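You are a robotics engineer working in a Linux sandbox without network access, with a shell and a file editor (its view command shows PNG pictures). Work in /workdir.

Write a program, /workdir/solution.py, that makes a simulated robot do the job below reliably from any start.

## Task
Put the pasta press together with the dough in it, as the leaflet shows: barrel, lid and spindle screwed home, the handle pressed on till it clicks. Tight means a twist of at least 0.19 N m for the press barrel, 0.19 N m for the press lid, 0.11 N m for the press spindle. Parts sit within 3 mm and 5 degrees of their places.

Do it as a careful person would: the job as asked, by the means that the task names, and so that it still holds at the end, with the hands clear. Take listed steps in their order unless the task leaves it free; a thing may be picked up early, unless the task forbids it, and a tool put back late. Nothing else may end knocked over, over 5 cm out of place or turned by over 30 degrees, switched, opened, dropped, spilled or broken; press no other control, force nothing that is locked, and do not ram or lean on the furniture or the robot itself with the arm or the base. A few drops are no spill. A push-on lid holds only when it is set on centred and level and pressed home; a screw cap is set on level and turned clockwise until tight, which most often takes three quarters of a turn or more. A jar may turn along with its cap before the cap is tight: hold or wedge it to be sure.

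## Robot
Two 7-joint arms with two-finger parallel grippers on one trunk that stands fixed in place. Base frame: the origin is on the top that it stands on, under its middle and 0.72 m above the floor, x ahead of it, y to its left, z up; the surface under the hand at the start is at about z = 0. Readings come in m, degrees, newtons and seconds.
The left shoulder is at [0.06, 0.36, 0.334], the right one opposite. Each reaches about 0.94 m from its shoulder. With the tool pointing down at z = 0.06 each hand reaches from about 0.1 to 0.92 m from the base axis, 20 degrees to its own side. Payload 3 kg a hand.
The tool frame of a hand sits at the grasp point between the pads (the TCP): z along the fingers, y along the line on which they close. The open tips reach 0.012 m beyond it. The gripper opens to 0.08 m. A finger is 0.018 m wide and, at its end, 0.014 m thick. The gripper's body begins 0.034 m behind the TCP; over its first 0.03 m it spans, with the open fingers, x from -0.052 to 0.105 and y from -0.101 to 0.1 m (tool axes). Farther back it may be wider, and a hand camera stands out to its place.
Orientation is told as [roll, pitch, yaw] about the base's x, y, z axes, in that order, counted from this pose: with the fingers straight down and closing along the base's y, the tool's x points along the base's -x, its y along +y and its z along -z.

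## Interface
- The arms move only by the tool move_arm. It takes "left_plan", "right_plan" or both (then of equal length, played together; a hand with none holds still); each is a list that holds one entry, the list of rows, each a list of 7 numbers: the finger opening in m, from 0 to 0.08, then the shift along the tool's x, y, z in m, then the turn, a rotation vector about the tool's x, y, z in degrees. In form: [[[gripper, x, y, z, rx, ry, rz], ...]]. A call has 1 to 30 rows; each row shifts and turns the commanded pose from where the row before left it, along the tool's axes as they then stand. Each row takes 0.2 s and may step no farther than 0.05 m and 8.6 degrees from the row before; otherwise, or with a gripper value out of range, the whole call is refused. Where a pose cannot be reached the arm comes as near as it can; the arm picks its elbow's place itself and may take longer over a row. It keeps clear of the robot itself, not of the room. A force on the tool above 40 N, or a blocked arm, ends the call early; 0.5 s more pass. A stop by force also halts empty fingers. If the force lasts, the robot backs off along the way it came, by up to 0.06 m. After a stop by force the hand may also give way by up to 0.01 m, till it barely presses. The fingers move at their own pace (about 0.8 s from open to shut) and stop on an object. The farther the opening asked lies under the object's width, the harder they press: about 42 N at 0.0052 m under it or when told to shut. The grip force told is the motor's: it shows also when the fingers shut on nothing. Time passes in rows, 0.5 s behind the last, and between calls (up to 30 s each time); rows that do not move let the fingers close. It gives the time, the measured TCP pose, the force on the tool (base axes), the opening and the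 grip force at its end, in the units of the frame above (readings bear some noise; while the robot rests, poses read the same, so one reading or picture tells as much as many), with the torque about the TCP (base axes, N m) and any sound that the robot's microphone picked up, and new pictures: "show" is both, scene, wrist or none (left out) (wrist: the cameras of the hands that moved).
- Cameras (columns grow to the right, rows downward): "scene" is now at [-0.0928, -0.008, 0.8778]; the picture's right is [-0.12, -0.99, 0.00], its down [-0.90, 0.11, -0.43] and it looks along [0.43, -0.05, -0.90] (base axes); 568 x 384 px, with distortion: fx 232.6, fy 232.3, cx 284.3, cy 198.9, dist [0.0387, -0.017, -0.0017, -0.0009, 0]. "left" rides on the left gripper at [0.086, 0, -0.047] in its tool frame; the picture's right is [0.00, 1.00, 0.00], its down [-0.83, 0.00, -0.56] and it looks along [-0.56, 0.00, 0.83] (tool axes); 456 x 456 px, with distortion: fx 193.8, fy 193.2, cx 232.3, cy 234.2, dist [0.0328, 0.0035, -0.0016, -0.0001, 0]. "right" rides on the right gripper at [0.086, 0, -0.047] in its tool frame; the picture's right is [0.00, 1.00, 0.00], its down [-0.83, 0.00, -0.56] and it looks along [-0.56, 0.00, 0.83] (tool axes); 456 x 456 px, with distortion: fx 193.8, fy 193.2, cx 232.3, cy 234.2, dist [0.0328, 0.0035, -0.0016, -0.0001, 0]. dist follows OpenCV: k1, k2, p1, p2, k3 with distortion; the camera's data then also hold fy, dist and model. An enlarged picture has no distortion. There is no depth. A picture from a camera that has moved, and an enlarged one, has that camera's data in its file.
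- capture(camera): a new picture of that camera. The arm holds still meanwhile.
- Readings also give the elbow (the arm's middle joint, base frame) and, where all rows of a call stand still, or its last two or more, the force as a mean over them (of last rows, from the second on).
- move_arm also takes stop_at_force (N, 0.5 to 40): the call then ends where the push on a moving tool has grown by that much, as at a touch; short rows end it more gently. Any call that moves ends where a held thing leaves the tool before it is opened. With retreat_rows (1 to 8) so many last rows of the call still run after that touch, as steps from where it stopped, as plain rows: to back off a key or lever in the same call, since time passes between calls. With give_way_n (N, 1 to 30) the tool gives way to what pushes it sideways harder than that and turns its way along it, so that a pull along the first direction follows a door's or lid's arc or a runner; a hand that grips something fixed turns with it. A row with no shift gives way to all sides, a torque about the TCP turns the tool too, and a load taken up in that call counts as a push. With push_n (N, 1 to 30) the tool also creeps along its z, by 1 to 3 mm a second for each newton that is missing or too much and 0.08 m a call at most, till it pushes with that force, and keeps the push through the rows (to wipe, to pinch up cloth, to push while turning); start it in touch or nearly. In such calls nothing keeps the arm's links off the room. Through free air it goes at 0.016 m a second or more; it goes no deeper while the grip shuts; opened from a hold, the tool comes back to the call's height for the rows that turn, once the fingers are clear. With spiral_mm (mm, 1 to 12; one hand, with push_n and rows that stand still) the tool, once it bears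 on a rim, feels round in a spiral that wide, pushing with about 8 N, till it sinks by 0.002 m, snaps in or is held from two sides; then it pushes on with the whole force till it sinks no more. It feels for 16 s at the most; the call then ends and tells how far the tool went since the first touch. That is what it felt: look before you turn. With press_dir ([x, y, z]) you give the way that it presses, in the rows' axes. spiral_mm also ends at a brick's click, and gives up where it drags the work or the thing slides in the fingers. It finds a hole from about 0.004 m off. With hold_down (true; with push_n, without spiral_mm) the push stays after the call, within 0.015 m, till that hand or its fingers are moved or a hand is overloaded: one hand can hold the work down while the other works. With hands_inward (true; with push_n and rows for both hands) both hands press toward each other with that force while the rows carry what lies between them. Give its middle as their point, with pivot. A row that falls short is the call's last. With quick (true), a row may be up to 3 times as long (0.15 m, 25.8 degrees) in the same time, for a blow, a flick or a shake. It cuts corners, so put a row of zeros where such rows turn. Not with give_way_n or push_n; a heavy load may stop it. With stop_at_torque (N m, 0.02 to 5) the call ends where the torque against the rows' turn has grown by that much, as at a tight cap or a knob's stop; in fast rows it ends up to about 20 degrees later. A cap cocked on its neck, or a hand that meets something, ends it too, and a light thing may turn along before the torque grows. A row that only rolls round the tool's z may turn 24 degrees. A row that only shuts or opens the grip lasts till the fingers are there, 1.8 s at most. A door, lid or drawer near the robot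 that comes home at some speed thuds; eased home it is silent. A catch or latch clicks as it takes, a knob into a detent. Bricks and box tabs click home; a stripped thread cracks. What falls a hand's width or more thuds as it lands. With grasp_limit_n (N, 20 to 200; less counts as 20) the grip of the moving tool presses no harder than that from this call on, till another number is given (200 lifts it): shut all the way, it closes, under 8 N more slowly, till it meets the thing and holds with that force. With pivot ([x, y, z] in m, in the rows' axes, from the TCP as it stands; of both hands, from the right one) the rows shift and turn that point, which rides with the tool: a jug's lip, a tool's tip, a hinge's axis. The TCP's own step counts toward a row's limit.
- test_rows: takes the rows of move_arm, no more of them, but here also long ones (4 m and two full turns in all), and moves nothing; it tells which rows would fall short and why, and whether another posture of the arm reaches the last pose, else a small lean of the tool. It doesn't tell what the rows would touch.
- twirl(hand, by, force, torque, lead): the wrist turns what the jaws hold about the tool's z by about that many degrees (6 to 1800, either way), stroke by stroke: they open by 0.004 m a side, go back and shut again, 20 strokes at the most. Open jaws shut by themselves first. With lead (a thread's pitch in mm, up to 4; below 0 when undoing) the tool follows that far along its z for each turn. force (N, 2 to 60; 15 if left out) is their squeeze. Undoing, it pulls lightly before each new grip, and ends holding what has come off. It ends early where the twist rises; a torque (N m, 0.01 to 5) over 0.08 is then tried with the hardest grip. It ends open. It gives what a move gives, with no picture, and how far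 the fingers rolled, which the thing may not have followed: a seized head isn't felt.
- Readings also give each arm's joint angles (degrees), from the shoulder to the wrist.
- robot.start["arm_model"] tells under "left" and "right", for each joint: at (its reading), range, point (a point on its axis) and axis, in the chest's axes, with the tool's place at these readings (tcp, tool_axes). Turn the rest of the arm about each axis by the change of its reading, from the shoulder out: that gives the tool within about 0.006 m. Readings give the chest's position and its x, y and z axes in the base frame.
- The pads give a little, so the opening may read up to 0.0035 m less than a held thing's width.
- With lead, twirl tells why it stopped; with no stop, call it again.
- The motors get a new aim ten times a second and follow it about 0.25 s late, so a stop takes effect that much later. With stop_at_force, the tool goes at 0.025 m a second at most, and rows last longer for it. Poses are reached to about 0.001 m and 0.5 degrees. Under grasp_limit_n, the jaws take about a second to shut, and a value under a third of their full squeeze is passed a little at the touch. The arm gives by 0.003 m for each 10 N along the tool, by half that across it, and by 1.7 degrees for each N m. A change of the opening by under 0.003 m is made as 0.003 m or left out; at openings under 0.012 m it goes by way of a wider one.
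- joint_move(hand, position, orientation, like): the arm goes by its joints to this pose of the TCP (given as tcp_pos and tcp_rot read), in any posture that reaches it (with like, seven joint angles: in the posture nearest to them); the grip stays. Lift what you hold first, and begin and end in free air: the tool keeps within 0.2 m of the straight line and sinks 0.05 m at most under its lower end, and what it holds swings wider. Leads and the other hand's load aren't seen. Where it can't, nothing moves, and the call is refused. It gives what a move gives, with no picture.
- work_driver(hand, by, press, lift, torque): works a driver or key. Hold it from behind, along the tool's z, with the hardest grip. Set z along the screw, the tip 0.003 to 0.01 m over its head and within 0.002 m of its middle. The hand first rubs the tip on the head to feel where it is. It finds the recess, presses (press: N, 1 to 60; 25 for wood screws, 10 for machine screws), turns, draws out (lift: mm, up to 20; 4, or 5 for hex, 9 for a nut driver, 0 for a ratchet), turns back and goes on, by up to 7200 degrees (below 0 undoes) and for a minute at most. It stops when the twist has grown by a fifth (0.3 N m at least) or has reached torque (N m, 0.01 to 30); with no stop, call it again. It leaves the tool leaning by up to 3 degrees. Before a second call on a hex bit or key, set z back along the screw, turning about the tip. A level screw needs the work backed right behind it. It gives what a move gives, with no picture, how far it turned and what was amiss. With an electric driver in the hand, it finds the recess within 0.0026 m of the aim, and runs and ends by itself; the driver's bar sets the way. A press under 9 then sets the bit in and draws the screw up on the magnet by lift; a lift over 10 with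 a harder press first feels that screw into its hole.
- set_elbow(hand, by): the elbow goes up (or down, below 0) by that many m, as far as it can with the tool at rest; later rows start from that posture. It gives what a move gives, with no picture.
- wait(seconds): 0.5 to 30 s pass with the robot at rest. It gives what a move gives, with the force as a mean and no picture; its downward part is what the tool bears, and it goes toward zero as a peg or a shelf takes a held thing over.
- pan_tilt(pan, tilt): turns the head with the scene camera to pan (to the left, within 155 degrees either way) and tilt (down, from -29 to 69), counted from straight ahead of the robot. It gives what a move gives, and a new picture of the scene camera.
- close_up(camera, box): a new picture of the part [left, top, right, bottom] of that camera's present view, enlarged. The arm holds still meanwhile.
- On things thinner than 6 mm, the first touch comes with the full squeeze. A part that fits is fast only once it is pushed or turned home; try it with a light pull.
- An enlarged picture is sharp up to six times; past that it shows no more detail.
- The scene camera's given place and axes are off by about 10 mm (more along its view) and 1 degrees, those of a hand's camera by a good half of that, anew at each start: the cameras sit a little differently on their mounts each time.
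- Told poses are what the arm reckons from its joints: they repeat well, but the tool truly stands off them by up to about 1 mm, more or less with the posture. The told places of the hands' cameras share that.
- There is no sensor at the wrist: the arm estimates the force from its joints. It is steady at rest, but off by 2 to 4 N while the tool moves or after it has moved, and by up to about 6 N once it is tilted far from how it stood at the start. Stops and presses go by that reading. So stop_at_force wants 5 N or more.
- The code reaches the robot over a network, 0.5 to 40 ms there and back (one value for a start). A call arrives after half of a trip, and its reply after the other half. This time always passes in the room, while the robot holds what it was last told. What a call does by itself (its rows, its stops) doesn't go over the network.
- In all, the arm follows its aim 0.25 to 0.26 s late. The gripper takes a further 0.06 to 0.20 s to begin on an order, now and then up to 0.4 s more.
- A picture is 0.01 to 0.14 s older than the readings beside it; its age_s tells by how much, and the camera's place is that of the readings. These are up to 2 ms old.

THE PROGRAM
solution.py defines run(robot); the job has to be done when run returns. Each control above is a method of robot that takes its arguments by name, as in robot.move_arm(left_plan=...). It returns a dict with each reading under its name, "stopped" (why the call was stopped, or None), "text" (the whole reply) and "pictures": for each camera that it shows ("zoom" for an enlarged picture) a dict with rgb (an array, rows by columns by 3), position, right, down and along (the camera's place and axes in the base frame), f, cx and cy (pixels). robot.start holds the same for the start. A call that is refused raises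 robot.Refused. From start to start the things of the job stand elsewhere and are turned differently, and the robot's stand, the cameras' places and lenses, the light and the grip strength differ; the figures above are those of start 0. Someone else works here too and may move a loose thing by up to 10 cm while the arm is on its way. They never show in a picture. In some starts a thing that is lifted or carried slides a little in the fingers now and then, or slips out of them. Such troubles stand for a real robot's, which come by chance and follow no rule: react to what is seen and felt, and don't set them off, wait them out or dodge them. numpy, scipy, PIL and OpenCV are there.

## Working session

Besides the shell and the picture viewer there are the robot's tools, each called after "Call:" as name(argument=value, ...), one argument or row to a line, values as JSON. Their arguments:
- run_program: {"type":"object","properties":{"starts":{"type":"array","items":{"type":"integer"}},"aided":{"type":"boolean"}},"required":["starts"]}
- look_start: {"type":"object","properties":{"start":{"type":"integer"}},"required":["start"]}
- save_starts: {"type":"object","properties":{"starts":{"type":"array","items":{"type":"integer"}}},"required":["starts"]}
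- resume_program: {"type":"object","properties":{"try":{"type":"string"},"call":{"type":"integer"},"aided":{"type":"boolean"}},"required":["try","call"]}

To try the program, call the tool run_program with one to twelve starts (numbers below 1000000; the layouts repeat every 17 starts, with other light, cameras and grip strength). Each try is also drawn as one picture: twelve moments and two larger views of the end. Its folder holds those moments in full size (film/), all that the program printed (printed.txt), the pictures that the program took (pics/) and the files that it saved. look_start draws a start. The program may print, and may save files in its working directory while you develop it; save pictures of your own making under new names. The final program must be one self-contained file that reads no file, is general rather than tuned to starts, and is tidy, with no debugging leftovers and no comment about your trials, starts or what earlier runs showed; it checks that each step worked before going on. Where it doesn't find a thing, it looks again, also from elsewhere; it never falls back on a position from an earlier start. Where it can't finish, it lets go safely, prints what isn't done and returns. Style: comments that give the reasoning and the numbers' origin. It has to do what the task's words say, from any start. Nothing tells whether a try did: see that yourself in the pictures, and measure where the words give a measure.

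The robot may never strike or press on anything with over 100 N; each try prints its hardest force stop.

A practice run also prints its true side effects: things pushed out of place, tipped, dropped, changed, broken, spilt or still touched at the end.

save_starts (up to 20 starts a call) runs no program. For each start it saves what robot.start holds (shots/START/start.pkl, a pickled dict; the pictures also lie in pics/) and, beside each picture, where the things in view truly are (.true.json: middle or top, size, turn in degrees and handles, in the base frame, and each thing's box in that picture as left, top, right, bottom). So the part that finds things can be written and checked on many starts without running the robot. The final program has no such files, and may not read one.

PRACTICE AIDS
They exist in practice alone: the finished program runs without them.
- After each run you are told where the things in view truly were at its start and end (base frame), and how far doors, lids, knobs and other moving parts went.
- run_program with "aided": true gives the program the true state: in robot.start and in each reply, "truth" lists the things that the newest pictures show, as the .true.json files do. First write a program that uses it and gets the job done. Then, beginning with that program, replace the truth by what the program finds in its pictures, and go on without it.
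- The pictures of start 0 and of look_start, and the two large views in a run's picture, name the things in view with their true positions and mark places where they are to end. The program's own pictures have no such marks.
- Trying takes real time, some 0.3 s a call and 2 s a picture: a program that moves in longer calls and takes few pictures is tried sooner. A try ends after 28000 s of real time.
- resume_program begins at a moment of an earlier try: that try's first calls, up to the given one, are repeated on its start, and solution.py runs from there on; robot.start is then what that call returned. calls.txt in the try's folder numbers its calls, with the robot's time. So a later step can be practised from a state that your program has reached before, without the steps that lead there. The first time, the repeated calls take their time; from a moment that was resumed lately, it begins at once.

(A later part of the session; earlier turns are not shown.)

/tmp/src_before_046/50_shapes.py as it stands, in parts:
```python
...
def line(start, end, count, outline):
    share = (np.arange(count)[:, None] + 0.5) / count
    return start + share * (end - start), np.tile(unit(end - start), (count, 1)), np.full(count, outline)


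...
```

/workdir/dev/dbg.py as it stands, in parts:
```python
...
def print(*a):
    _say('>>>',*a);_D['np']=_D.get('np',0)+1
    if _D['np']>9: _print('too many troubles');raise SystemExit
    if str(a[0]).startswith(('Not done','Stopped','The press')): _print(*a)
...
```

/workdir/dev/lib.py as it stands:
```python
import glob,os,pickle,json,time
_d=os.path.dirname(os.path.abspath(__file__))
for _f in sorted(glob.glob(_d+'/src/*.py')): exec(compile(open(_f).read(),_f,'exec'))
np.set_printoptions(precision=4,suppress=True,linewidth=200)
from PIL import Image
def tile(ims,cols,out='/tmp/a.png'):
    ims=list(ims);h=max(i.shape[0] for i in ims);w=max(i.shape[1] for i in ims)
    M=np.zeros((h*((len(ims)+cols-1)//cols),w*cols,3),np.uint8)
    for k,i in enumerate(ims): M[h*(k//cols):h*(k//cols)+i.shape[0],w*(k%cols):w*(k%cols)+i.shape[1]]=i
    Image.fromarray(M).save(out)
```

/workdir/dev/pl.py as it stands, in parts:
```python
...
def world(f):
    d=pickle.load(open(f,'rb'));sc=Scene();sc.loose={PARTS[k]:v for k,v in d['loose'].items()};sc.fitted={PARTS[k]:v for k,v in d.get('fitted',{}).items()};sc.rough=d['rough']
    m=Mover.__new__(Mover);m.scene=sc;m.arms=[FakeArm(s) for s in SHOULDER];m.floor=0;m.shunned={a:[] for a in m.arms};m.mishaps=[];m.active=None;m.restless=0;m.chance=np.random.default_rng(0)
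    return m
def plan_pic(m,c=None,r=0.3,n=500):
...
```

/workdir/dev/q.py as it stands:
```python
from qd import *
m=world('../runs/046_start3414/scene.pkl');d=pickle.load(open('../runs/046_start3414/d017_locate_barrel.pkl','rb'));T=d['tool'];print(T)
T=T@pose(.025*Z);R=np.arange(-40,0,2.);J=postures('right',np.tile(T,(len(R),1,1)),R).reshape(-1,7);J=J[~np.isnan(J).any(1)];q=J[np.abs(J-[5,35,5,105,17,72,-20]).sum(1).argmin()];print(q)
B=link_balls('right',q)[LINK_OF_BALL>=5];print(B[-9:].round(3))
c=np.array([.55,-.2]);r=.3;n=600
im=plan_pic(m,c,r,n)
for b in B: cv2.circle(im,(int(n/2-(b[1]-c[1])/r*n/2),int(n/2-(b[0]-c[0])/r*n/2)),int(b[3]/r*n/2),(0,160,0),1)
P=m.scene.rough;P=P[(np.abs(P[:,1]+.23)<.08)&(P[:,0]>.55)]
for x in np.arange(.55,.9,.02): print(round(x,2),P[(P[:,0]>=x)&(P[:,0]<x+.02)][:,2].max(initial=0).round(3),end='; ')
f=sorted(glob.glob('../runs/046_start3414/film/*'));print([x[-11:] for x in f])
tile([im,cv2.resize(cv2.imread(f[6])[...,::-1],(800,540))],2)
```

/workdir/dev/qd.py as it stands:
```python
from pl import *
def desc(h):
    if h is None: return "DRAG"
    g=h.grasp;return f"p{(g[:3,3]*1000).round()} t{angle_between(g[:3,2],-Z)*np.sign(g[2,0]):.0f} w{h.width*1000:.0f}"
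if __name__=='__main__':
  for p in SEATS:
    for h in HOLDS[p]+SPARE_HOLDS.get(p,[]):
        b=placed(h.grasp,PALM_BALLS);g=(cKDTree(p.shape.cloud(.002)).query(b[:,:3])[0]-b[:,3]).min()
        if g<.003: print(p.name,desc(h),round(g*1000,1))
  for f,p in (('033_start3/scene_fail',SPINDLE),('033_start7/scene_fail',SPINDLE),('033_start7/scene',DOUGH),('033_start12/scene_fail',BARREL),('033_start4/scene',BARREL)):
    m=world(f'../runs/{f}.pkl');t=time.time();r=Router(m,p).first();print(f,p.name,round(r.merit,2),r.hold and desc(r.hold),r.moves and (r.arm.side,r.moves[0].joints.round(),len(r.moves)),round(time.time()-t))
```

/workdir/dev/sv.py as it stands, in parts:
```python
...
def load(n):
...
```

```bash
cd /workdir/dev; cat src/70_relief.py; cat pl.py; cat off.py; ls ../shots | head -30; ls ../; ls ../tries 2>/dev/null | tail -3
```

```text
# ------------------------------------------------- what stands on the table

CEILING = 0.27  # nothing on the table is taken to be taller than this


def relief(views):
    """Points on the things that pictures from a few places show, by sweeping a level plane up
    through the scene: where it meets a surface, the pictures laid onto it agree. The last
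    picture is the middle one; of two opposite ones the better counts, as one may be blocked."""
    def prepared(view):
        lens = np.array([[view.f[0], 0, view.centre[0]], [0, view.f[1], view.centre[1]], [0, 0, 1]])
        image = np.sqrt(cv2.undistort(view.smoothed(0.7), lens, view.dist))
        # Fine detail alone is compared: the exposure changes from picture to picture.
        return image - cv2.GaussianBlur(image, (0, 0), 3), lens @ view.camera[:3, :3].T

    def from_plane(view, matrix, height):
        return matrix @ np.array([X, Y, height * Z - view.eye]).T

    middle = views[-1]
    images, matrices = zip(*map(prepared, views))
    heights = middle.eye[2] - 1 / np.linspace(1 / (middle.eye[2] + 0.03), 1 / (middle.eye[2] - CEILING), 80)
    costs = []
    for height in heights:
        back = np.linalg.inv(from_plane(middle, matrices[-1], height))
        unlike = [cv2.GaussianBlur(cv2.transform(cv2.absdiff(images[-1], cv2.warpPerspective(
            image, from_plane(view, matrix, height) @ back, tuple(middle.size.tolist()),
            flags=cv2.INTER_LINEAR | cv2.WARP_INVERSE_MAP)), np.ones((1, 3))), (0, 0), 1.6)
            for view, image, matrix in zip(views[:-1], images, matrices)]
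        costs.append(np.minimum(unlike[0], unlike[2]) + np.minimum(unlike[1], unlike[3]))
    costs = np.array(costs)
    best, least = costs.argmin(0), costs.min(0)
    rival = np.where(np.abs(np.arange(len(heights))[:, None, None] - best) > 6, costs, np.inf).min(0)
    sure = (least < 0.62 * rival) & (rival - least > 0.25) & (best < len(heights) - 1)
    # A true surface shows as a patch of like heights; what is left are chance matches.
    levels = np.where(sure, best + 1, 0).astype(np.int16)
    cv2.filterSpeckles(levels, 0, 30, 2)
    # An edge lends its height to the plain ground beside it, so only the edge itself is kept.
    slope = sum(np.abs(cv2.Sobel(images[-1], -1, *d)).sum(2) for d in ((1, 0), (0, 1)))
    row, column = np.nonzero(levels * (slope > 0.5 * cv2.dilate(slope, np.ones((7, 7)))))
    rays = np.c_[column, row, np.ones(len(row))] @ np.linalg.inv(matrices[-1]).T
    points = middle.eye + rays * ((heights[best[row, column]] - middle.eye[2]) / rays[:, 2])[:, None]
    return points[(rays[:, 2] < -0.5 * np.linalg.norm(rays, axis=1)) & in_sight(middle, points)]


def colour_cast(view):
    """The chroma of the grey table top, which is the commonest one under the camera."""
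    ground = view.eye * [1, 1, 0] + grid(*[np.linspace(-0.25, 0.25, 50)] * 2, [0])
    found = sampled(view.chroma(2), view.project(ground[in_sight(view, ground)]))
    cast = np.median(found, 0)
    for _ in range(5):
        cast = np.median(found[np.argsort(np.linalg.norm(found - cast, axis=1))[:len(found) // 3]], 0)
    return cast
from lib import *
import sys
PARTS={p.name:p for p in (STAND,HOLDER,BOARD,*SEATS)}
class FakeArm:
    def __init__(s,side): s.side=side;s.joints=PARKED;s.held=None;s.opening=WIDE
    tool=property(lambda s:tool_poses(s.side,s.joints)[0])
def world(f):
    d=pickle.load(open(f,'rb'));sc=Scene();sc.loose={PARTS[k]:v for k,v in d['loose'].items()};sc.fitted={PARTS[k]:v for k,v in d.get('fitted',{}).items()};sc.rough=d['rough']
    m=Mover.__new__(Mover);m.scene=sc;m.arms=[FakeArm(s) for s in SHOULDER];m.floor=0;m.shunned={a:[] for a in m.arms};m.mishaps=[];m.active=None;m.restless=0;m.chance=np.random.default_rng(0)
    return m
def plan_pic(m,c=None,r=0.3,n=500):
    sc=m.scene;c=sc.loose[STAND][:2,3] if c is None else c
    im=np.full((n,n,3),255,np.uint8)
    def px(p): return np.c_[n/2-(p[:,1]-c[1])/r*n/2,n/2-(p[:,0]-c[0])/r*n/2].astype(int)
    R=sc.rough[np.argsort(sc.rough[:,2])]
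    R=R[(np.abs(R[:,:2]-c)<r).all(1)];col=cv2.applyColorMap(np.uint8(np.minimum(R[:,2:]/.12,1)*255),cv2.COLORMAP_JET)[:,0,::-1]
    for k,u in zip(col.tolist(),px(R).tolist()): cv2.circle(im,u,2,k,-1)
    for part,at in sc.things():
        for u in px(apply(at,part.cloud)): cv2.circle(im,tuple(u),1,(90,90,90),-1)
    for b in np.vstack([TRUNK_BALLS[:2],*(ARM_BASE_BALLS+[*s,0] for s in SHOULDER.values())]): cv2.circle(im,tuple(px(b[None])[0]),int(b[3]/r*n/2),(255,0,255),1)
    return im
def why(m,part):
    R=Router(m,part);at=m.scene.loose[part]
    for h in HOLDS[part]+SPARE_HOLDS.get(part,[]):
        tools=[f@h.grasp for f in alike(part,at)];st=np.array([[backed(t,STAND_OFF),backed(t,STAND_OFF/3),t,shifted(t,LIFT*Z)] for t in tools if t[2,2]<-.15])
        if not len(st): continue
        s=f"{(h.grasp[:3,3]*1000).round()} {angle_between(h.grasp[:3,2],-Z)*np.sign(h.grasp[2,0]):.0f} serves {serves(part,h)}"
        for a in m.arms:
            hr=R.spaces[a].hand_room(st.reshape(-1,4,4),jaw_room(h),False).reshape(len(st),-1).min(1)
            s+=f" | {a.side} hand {hr.max()*1000:.0f} low {lowest_finger(st[:,2],jaw_room(h)).max()*1000:.1f} take {R.take(a,h,at,True).merit:.1f} fit {R.fit(a,h).merit:.1f}"
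        print(s)
def parts_room(sp,joints):
    centres=link_centres(sp.side,joints)
    moving, inner, outer = LINK_OF_BALL >= 3, np.isin(LINK_OF_BALL, (1, 2)), LINK_OF_BALL >= 5
    hand = hand_balls(WIDE)[::2]
    ends = np.concatenate([centres[:, outer], apply(tool_poses(sp.side, joints), hand[:, :3])], 1)
    links, radii = centres[:, moving], LINK_RADII[moving]
    forearm = np.flatnonzero(LINK_OF_BALL == 5)[:-3];nt=len(TRUNK_BALLS);nb=nt+2*len(ARM_BASE_BALLS)
    g=lambda b:ball_gaps(links, radii, b[:, :3], b[:, 3])
    return np.array([sp.among_things(links, radii),(links[..., 2] - radii).min(-1),g(sp.robot[:nt]),g(sp.robot[nt:nb]),g(sp.robot[nb:]),
      ball_gaps(ends, np.r_[LINK_RADII[outer], hand[:, 3]], centres[:, inner], LINK_RADII[inner]),ball_gaps(ends[:, outer.sum():], hand[:, 3], centres[:, forearm], LINK_RADII[forearm])]).T
def limits(m,part,holds=None,top=8):
    R=Router(m,part);at=m.scene.loose[part];out=[]
    for h in holds or HOLDS[part]+SPARE_HOLDS.get(part,[]):
        T=np.array(alike(part,at))@h.grasp;T=T[(T[:,2,2]<-.15)&(lowest_finger(T,jaw_room(h))>-.0025)]
        for t in T:
            st=np.array([backed(t,STAND_OFF),backed(t,STAND_OFF/3),t,shifted(t,LIFT*Z)])
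            for a in m.arms:
                sp=R.spaces[a];hr=sp.hand_room(st,jaw_room(h),False).min()
                if hr<-.004: continue
                rolls=np.arange(-203,114,3.);J=postures(a.side,np.tile(st,(len(rolls),1,1)),np.repeat(rolls,4)).reshape(len(rolls),4,4,7).swapaxes(1,2).reshape(-1,4,7)
                J=J[(joint_room(J).min(1)>2)&(np.ptp(J,axis=1).max(1)<50)]
                if not len(J): continue
                P=parts_room(sp,J.reshape(-1,7)).reshape(len(J),4,-1).min(1);i=P.min(1).argmax()
                out.append((min(P[i].min()-.008,hr),f"{a.side} tilt {angle_between(h.grasp[:3,2],-Z)*np.sign(h.grasp[2,0]):.0f} h{h.grasp[2,3]*1000:.0f} roll {np.degrees(np.arcsin(t[2,1])):.0f} hand {hr*1000:.0f} things/table/post/bases/other/self/fore {(P[i]*1000).round().astype(int)} q {J[i,2].round().astype(int)}"))
    for o in sorted(out,key=lambda o:-o[0])[:top]: print(o[1])
if __name__=='__main__':
    ims=[]
    for a in sys.argv[1:]:
        run,st,f,name=a.split(':');m=world(f'/workdir/runs/{int(run):03d}_start{st}/{f}.pkl');part=PARTS[name];print(a,m.scene.loose[part][:3,3],m.scene.loose[part][2,2].round(2));why(m,part);ims.append(plan_pic(m,m.scene.loose[part][:2,3],.22,400))
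    tile(ims,min(len(ims),3))
from lib import *
import sys
PARTS={p.name:p for p in (STAND,HOLDER,BOARD,*OWNER,*SEATS)}
def files(pat): return sorted(glob.glob('/workdir/runs/'+pat+'.pkl'))
def ld(f):
    d=pickle.load(open(f,'rb'));v=View(dict(rgb=d['rgb'],f=d['f'][0],fy=d['f'][1],cx=d['centre'][0],cy=d['centre'][1]),d['camera'],[(hand_shape(d['opening']),d['tool'])],d['cast'])
    d['view']=v;d['P']=PARTS[d['part']];d['others']=[(PARTS[n].shape,a) for n,a in d['others']];d['tag']='/'.join(f.split('/')[-2:])[:-4]
    t=d['truth'].get({'brass ring':'stand','die in its ring':'stand','square':'spindle'}.get(d['part'],d['part']));d['T']=t
    return d
def over(v,shape,at,others=(),n=400):
    im=v.rgb.copy();p,px,nn,wt=edges_in(v,shape,at,5*v.pixel_size(apply(at,shape.middle)),others)
    for u,k in zip(px,wt): cv2.circle(im,(int(round(u[0])),int(round(u[1]))),1,(255,0,0) if k==1 else (0,255,255),-1)
    return cv2.resize(im,(n,n),interpolation=cv2.INTER_AREA)
0
1
10
11
12
13
14
15
16
2
3
4
5
6
7
8
9
dev
pics
runs
shots
solution.py
start0
```

```bash
cd /workdir/dev; cat > /tmp/q1.py <<'E'
from pl import *
import json
ims=[]
for d in sorted(glob.glob('/workdir/runs/04[16]_start*')):
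    f=sorted(glob.glob(d+'/scene.pkl'))
    if not f: continue
    m=world(f[0]);st=int(d.split('start')[1])
    im=plan_pic(m,np.array([0.45,0]),0.6,380)
    for x in (0.6,0.7,0.8): 
        y=int(190-(x-0.45)/0.6*190);cv2.line(im,(0,y),(380,y),(0,0,0),1)
    cv2.putText(im,f"{st} L{st%17}",(5,370),0,0.5,(0,0,0),1)
    ims.append(im)
print(len(ims))
tile(ims[:20],5)
E
cp /tmp/q1.py q.py; timeout 300 ./py q.py; ls ../shots/0 ../shots/0/pics; python3 - <<'E'
import json,glob
for s in range(17):
    T={}
    for f in glob.glob(f'/workdir/shots/{s}/pics/*.true.json'):
        d=json.load(open(f))
        for t in (d if isinstance(d,list) else d.get('things',d)):
            T[t['name']]=t
    print(s,' '.join(f"{k[:14]}:{(t.get('middle') or t.get('top'))[0]:.2f}" for k,t in T.items() if (t.get('middle') or t.get('top'))[0]>0.5))
E
```

```text
24
../shots/0:
pics
start.pkl

../shots/0/pics:
000_left.json
000_left.png
000_left.true.json
000_right.json
000_right.png
000_right.true.json
000_scene.json
000_scene.png
000_scene.true.jsonTraceback (most recent call last):
  File "<stdin>", line 8, in <module>
  File "<stdin>", line 8, in <genexpr>
TypeError: 'NoneType' object is not subscriptable
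```

View /tmp/a.png

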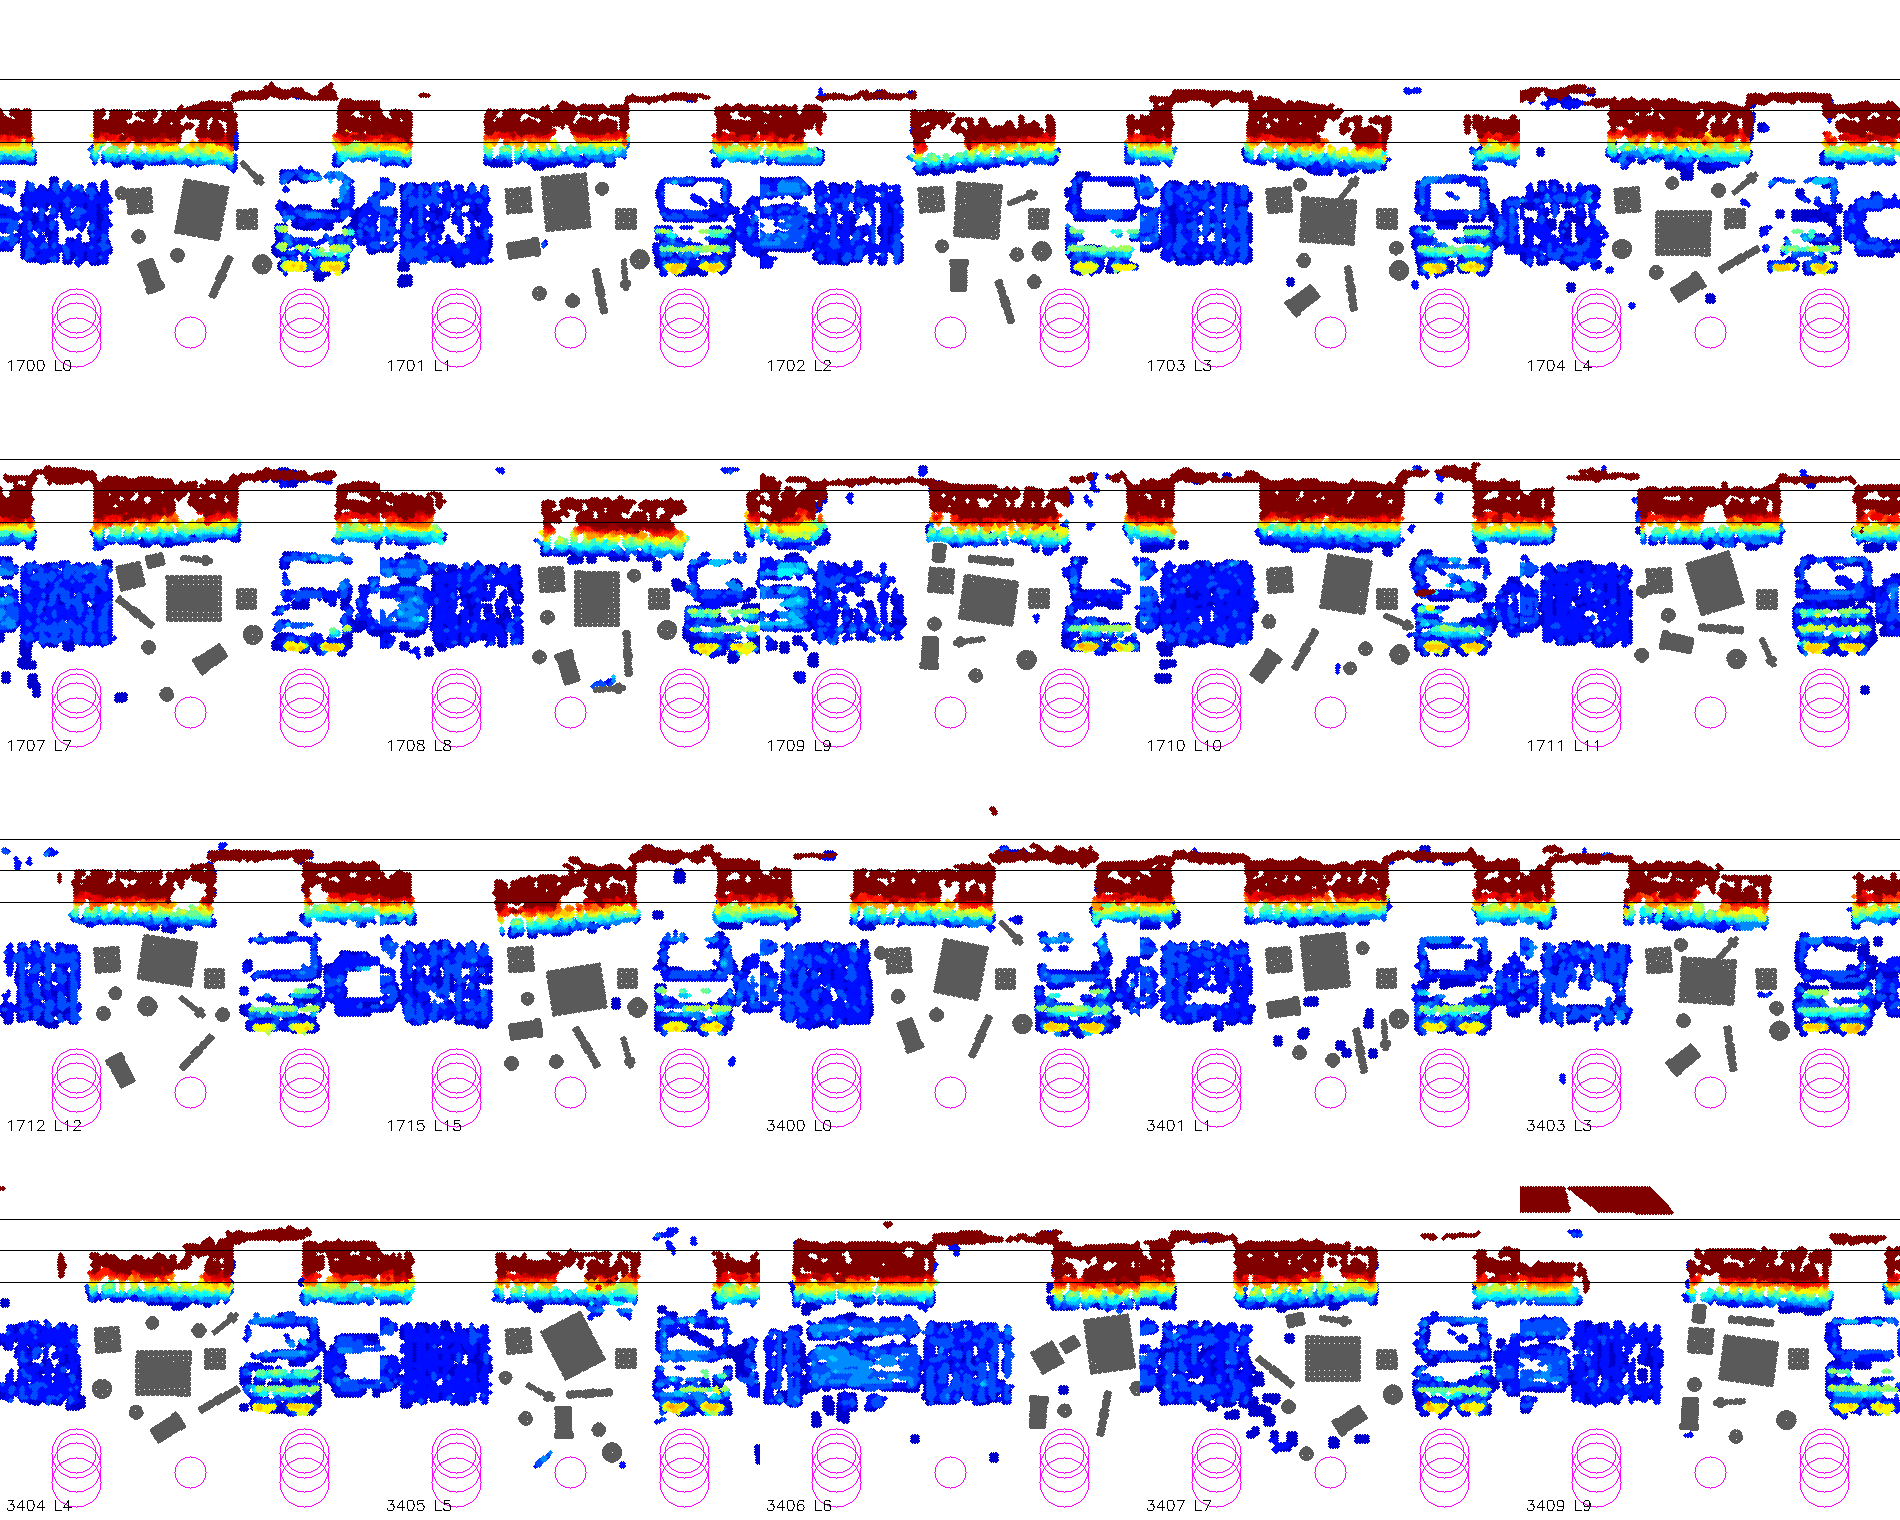

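```bash
cd /workdir/dev; head -c 900 ../shots/0/pics/000_scene.true.json
```

```text
{"time_s": 0.0, "things": [{"name": "pasta press stand", "centre": [0.389, -0.037, 0.055], "size": [0.17, 0.14, 0.11], "yaw": -11.0, "tilt": 0, "foot_top_z": [0.0, 0.11], "box": [261, 158, 297, 203]}, {"name": "bronze pasta die", "centre": [0.307, 0.162, 0.008], "size": [0.038, 0.038, 0.016], "yaw": 10.0, "tilt": 0, "foot_top_z": [0.0, 0.016], "box": [228, 201, 238, 211]}, {"name": "pasta dough", "centre": [0.444, 0.216, 0.025], "size": [0.035, 0.035, 0.05], "yaw": -94.0, "tilt": 0, "foot_top_z": [0.0, 0.05], "box": [214, 170, 225, 183]}, {"name": "press piston", "centre": [0.247, 0.04, 0.013], "size": [0.038, 0.038, 0.026], "yaw": 76.0, "tilt": 0, "foot_top_z": [0.0, 0.026], "box": [260, 211, 269, 221]}, {"name": "press barrel", "centre": [0.184, 0.125, 0.026], "size": [0.054, 0.054, 0.095], "yaw": 20.0, "tilt": 93, "foot_top_z": [-0.004, 0.055], "box": [232, 219, 255, 247]}, {"name": "
```

```bash
cd /workdir/runs; cat 04[16]_start*/log.txt | grep -o -i "stop[a-z]*[=: ].\{0,110\}" | sed 's/[0-9.-]\+/N/g' | sort | uniq -c | sort -rn | head -30; cat ../dev/dbg.py
```

```text
    209 stopped in row N (left hand): touch; 's line, as far along as the tool got
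     92 stopped in row N (right hand): touch; 's line, as far along as the tool got
     62 stopped: the twist at the wrist rose to the torque asked for
     11 stopped in row N (left hand): the held thing left the tool; the commanded pose is now the measured one
     10 stopped in row N (right hand): the held thing left the tool; the commanded pose is now the measured one
      8 stops so far: N | stopped in row N (right hand): touch; 's line, as far along as the tool got
      5 stopped (left hand): the held thing left the tool; the commanded pose is now the measured one
      4 stops so far: N, the hardest at N N | stopped in row N (right hand): touch; 's line, as far along as the tool got
      3 stops so far: N | stopped in row N (right hand): the arm was blocked (hand on something outside); th
      3 stops so far: N | stopped in row N (left hand): touch; 's line, as far along as the tool got
      3 stops so far: N | fingers rolled: N | strokes: N | stopped: the twist at the wrist rose to the torque asked for
      3 stops so far: N | fingers rolled: N | strokes: N
      2 stopped in row N (right hand): it sank and bears again, or is held from two sides; the commanded pose is now the measu
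      2 stopped in row N (left hand): it sank and bears again, or is held from two sides; the commanded pose is now the measur
      1 stops so far: N, the hardest at N N | stopped in row N (left hand): the force on the tool passed its limit at N N 
      1 stops so far: N | stopped in row N (right hand): the held thing left the tool; the commanded pose is now the measure
      1 stopped (right hand): the held thing left the tool; the commanded pose is now the measured one


# ---- development logging
import pickle,time,os
_D=dict(truth={},n=0,link=None,t0=time.process_time())
_N={'pasta press stand':STAND,'bronze pasta die':DIE,'pasta dough':DOUGH,'press piston':PISTON,'press barrel':BARREL,'press lid':LID,'press spindle':SPINDLE,'press handle':HANDLE,'spindle holder':HOLDER,'dough board':BOARD}
np.set_printoptions(precision=4,suppress=True,linewidth=220)
_log=[];_print=print
def _say(*a):
    if not _log: _log.append(open('log.txt','w'))
    _print(f"[{_D['link'].reading['t']:.0f} c{time.process_time()-_D['t0']:.0f}]",*a,flush=True,file=_log[0])
def print(*a):
    _say('>>>',*a);_D['np']=_D.get('np',0)+1
    if _D['np']>9: _print('too many troubles');raise SystemExit
    if str(a[0]).startswith(('Not done','Stopped','The press')): _print(*a)
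def _call(self,control,**k):
    _D['link']=self
    if time.time()-_D.setdefault('w0',time.time())>4200: _print('dev time limit');raise SystemExit
    try: r=_call0(self,control,**k)
    except Refusal as e: _say('REFUSED',control,np.round(k.get('like',[])),str(e)[:200]);raise
    for t in r.get('truth') or []:
        if t['name'] in _N: _D['truth'][_N[t['name']]]=t
    if 'left_tcp_pos' in r:
        extra=' | '.join(l for l in r['text'].split('\n') if l and not l.startswith(('left_','right_','chest','head pan','t:','truth')))
        if r['stopped'] or 'heard' in extra or control=='twirl' or 'spiral_mm' in k:
            s=k.get('hand') or ('left' if 'left_plan' in k else 'right')
            _say('   ',control,{a:b for a,b in k.items() if 'plan' not in a and a not in('like','position','orientation')},'z',r[s+'_tcp_pos'][2],'F',r[s+'_ft_force'],'Tz',r[s+'_wrist_torque'][2],'w',r[s+'_gripper_width'],('grip %.1f '%r[s+'_gripper_force'])+' | '.join(x for x in extra.split(' | ') if 'joints allow' not in x).replace('the commanded pose now lies on the row','').replace('the force on the tool changed by as much as was asked','touch')[:200])
    return r
_call0=Link.call;Link.call=_call
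def _err(part,at):
    part=DOUGH if part.name=='dough' else part
    t=_D['truth'].get(OWNER.get(part,part))
    if t is None: return ''
    m=apply(at,OWNER.get(part,part).shape.middle)
    return f"err {((m-t['centre'])*1000).round(1)} true {t['tilt']}/{t['yaw']:.0f}"
_last=[]
def _matched(views,part,poses,radius,others=(),freedom=LOOSE,keep=2):
    r=_matched0(views,part,poses,radius,others,freedom,keep);_last.append((views[-1],part,r,others,poses,freedom));del _last[:-40];return r
_matched0=matched;matched=_matched
def _pic(tag,*more):
    v0=_last[-1][0];view,part,(w,at),others,poses,freedom=max([l for l in _last if l[0] is v0][-2:] if tag in('locate',) else [l for l in _last if l[0] is v0],key=lambda l:l[2][0])
    _D['n']+=1;name=f"d{_D['n']:03d}_{tag}_{part.name.split()[-1]}"
    im=view.rgb.copy();p,px,n,wt=edges_in(view,part.shape,at,5*view.pixel_size(apply(at,part.shape.middle)),others)
    for u,k in zip(px,wt): cv2.circle(im,(int(round(u[0])),int(round(u[1]))),1,(255,0,0) if k==1 else (0,255,255),-1)
    cv2.imwrite(name+'.jpg',im[...,::-1])
    nm={id(p.shape):p.name for p in [*_N.values(),*OWNER]}
    pickle.dump(dict(rgb=view.rgb,f=view.f,centre=view.centre,camera=view.camera,cast=view.cast,tool=view.own[0][1],opening=2*view.own[0][0].solids[1].frame[1,3],part=part.name,at=at,poses=poses,freedom=freedom,others=[(nm[id(s)],a) for s,a in others],truth={k.name:v for k,v in _D['truth'].items()}),open(name+'.pkl','wb'))
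    _say(' ',name,f'w {w:.2f} at {at[:3,3]} tilt {angle_between(at[:3,2],Z):.1f} yaw {np.degrees(np.arctan2(at[1,0],at[0,0])):.0f}',_err(part,at),*more)
def _wrap(cls,name,after=None,before=None):
    f=getattr(cls,name)
    def g(self,*a,**k):
        if before: before(self,*a,**k)
        r=None
        try:
            r=f(self,*a,**k);return r
        finally:
            if after:
                try: after(self,r,*a,**k)
                except Exception as e: print('dbg',name,repr(e))
    setattr(cls,name,g)
def _hold(h):
    if h is None: return "DRAG"
    g=h.grasp;return f"hold p{(g[:3,3]*1000).round(1)} tilt {angle_between(g[:3,2],-Z)*np.sign(g[2,0]):.1f} w{h.width*1000:.0f}"
for _n in ('locate','aim','in_press'): _wrap(Looker,_n,(lambda n:lambda s,r,*a,**k:_last and _pic(n))(_n),lambda *a,**k:_last.clear())
_wrap(Looker,'in_hand',lambda s,r,arm,*a:_pic('hand',_hold(arm.held.hold),'open',arm.opening,'grip',arm.read('gripper_force')))
_wrap(Looker,'look_down',lambda s,r,v,aside,wanted,w:(_say('vantage',v,{p.name:round(float(x),2) for p,x in w.items()}),_D.update(w=w)))
_wrap(Looker,'survey',lambda s,r,wanted,*a:[_say('   ',p.name,apply(at,p.shape.middle),f'tilt {angle_between(at[:3,2],Z):.0f}',_err(p,at)) for p,at in s.scene.loose.items() if p in wanted])
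def _route(tag):
    def g(s,r,*a):
        _say(tag,s.part.name,f'merit {r.merit:.2f}',*((r.arm.side,_hold(r.hold),'q',r.moves[0].joints.round(),'seat',r.seat and r.seat.mouth,r.base[:2,3] if r.seat else '','HANDOVER '+_hold(r.taker.hold) if r.taker else '') if r.moves else ()))
        if not r.moves: pickle.dump(dict(loose={p.name:a for p,a in s.scene.loose.items()},fitted={p.name:a for p,a in s.scene.fitted.items()},rough=s.scene.rough),open('scene_fail.pkl','wb'))
    return g
_wrap(Router,'first',_route('FIRST'));_wrap(Router,'next',_route('NEXT'))
_wrap(Handler,'lower',lambda s,r,arm,goal,*a,**k:_say('  lowered',((arm.tool-goal)[:3,3]*1000).round(1),'F',arm.force))
def _scene(s,name): pickle.dump(dict(loose={p.name:a for p,a in s.scene.loose.items()},fitted={p.name:a for p,a in s.scene.fitted.items()},rough=s.scene.rough,joints=[a.joints for a in s.mover.arms]),open(name+'.pkl','wb'))
_wrap(Looker,'survey',lambda s,r,wanted,*a:len(wanted)>1 and _scene(s,'scene'))
_hs0=hole_sign
def hole_sign(view,at):
    r=_hs0(view,at)
    if r==r:
        if _D.get('hv') is not view: _D['hv']=view;_pic('hole')
        _say('    hole sign',(-at[:3,2]).round(1),round(r,2))
    return r
_wrap(Handler,'screw',lambda s,r,p:_say('SCREWED',p.name,r))
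_wrap(Handler,'grip',lambda s,r,arm,part,hold:_say('  grip',part.name,'asked',round(arm.asked,4),'open',arm.opening,'N',arm.squeeze))
_wrap(Job,'leave',lambda s,r:_say('END',[p.name for p in s.to_do]))
```

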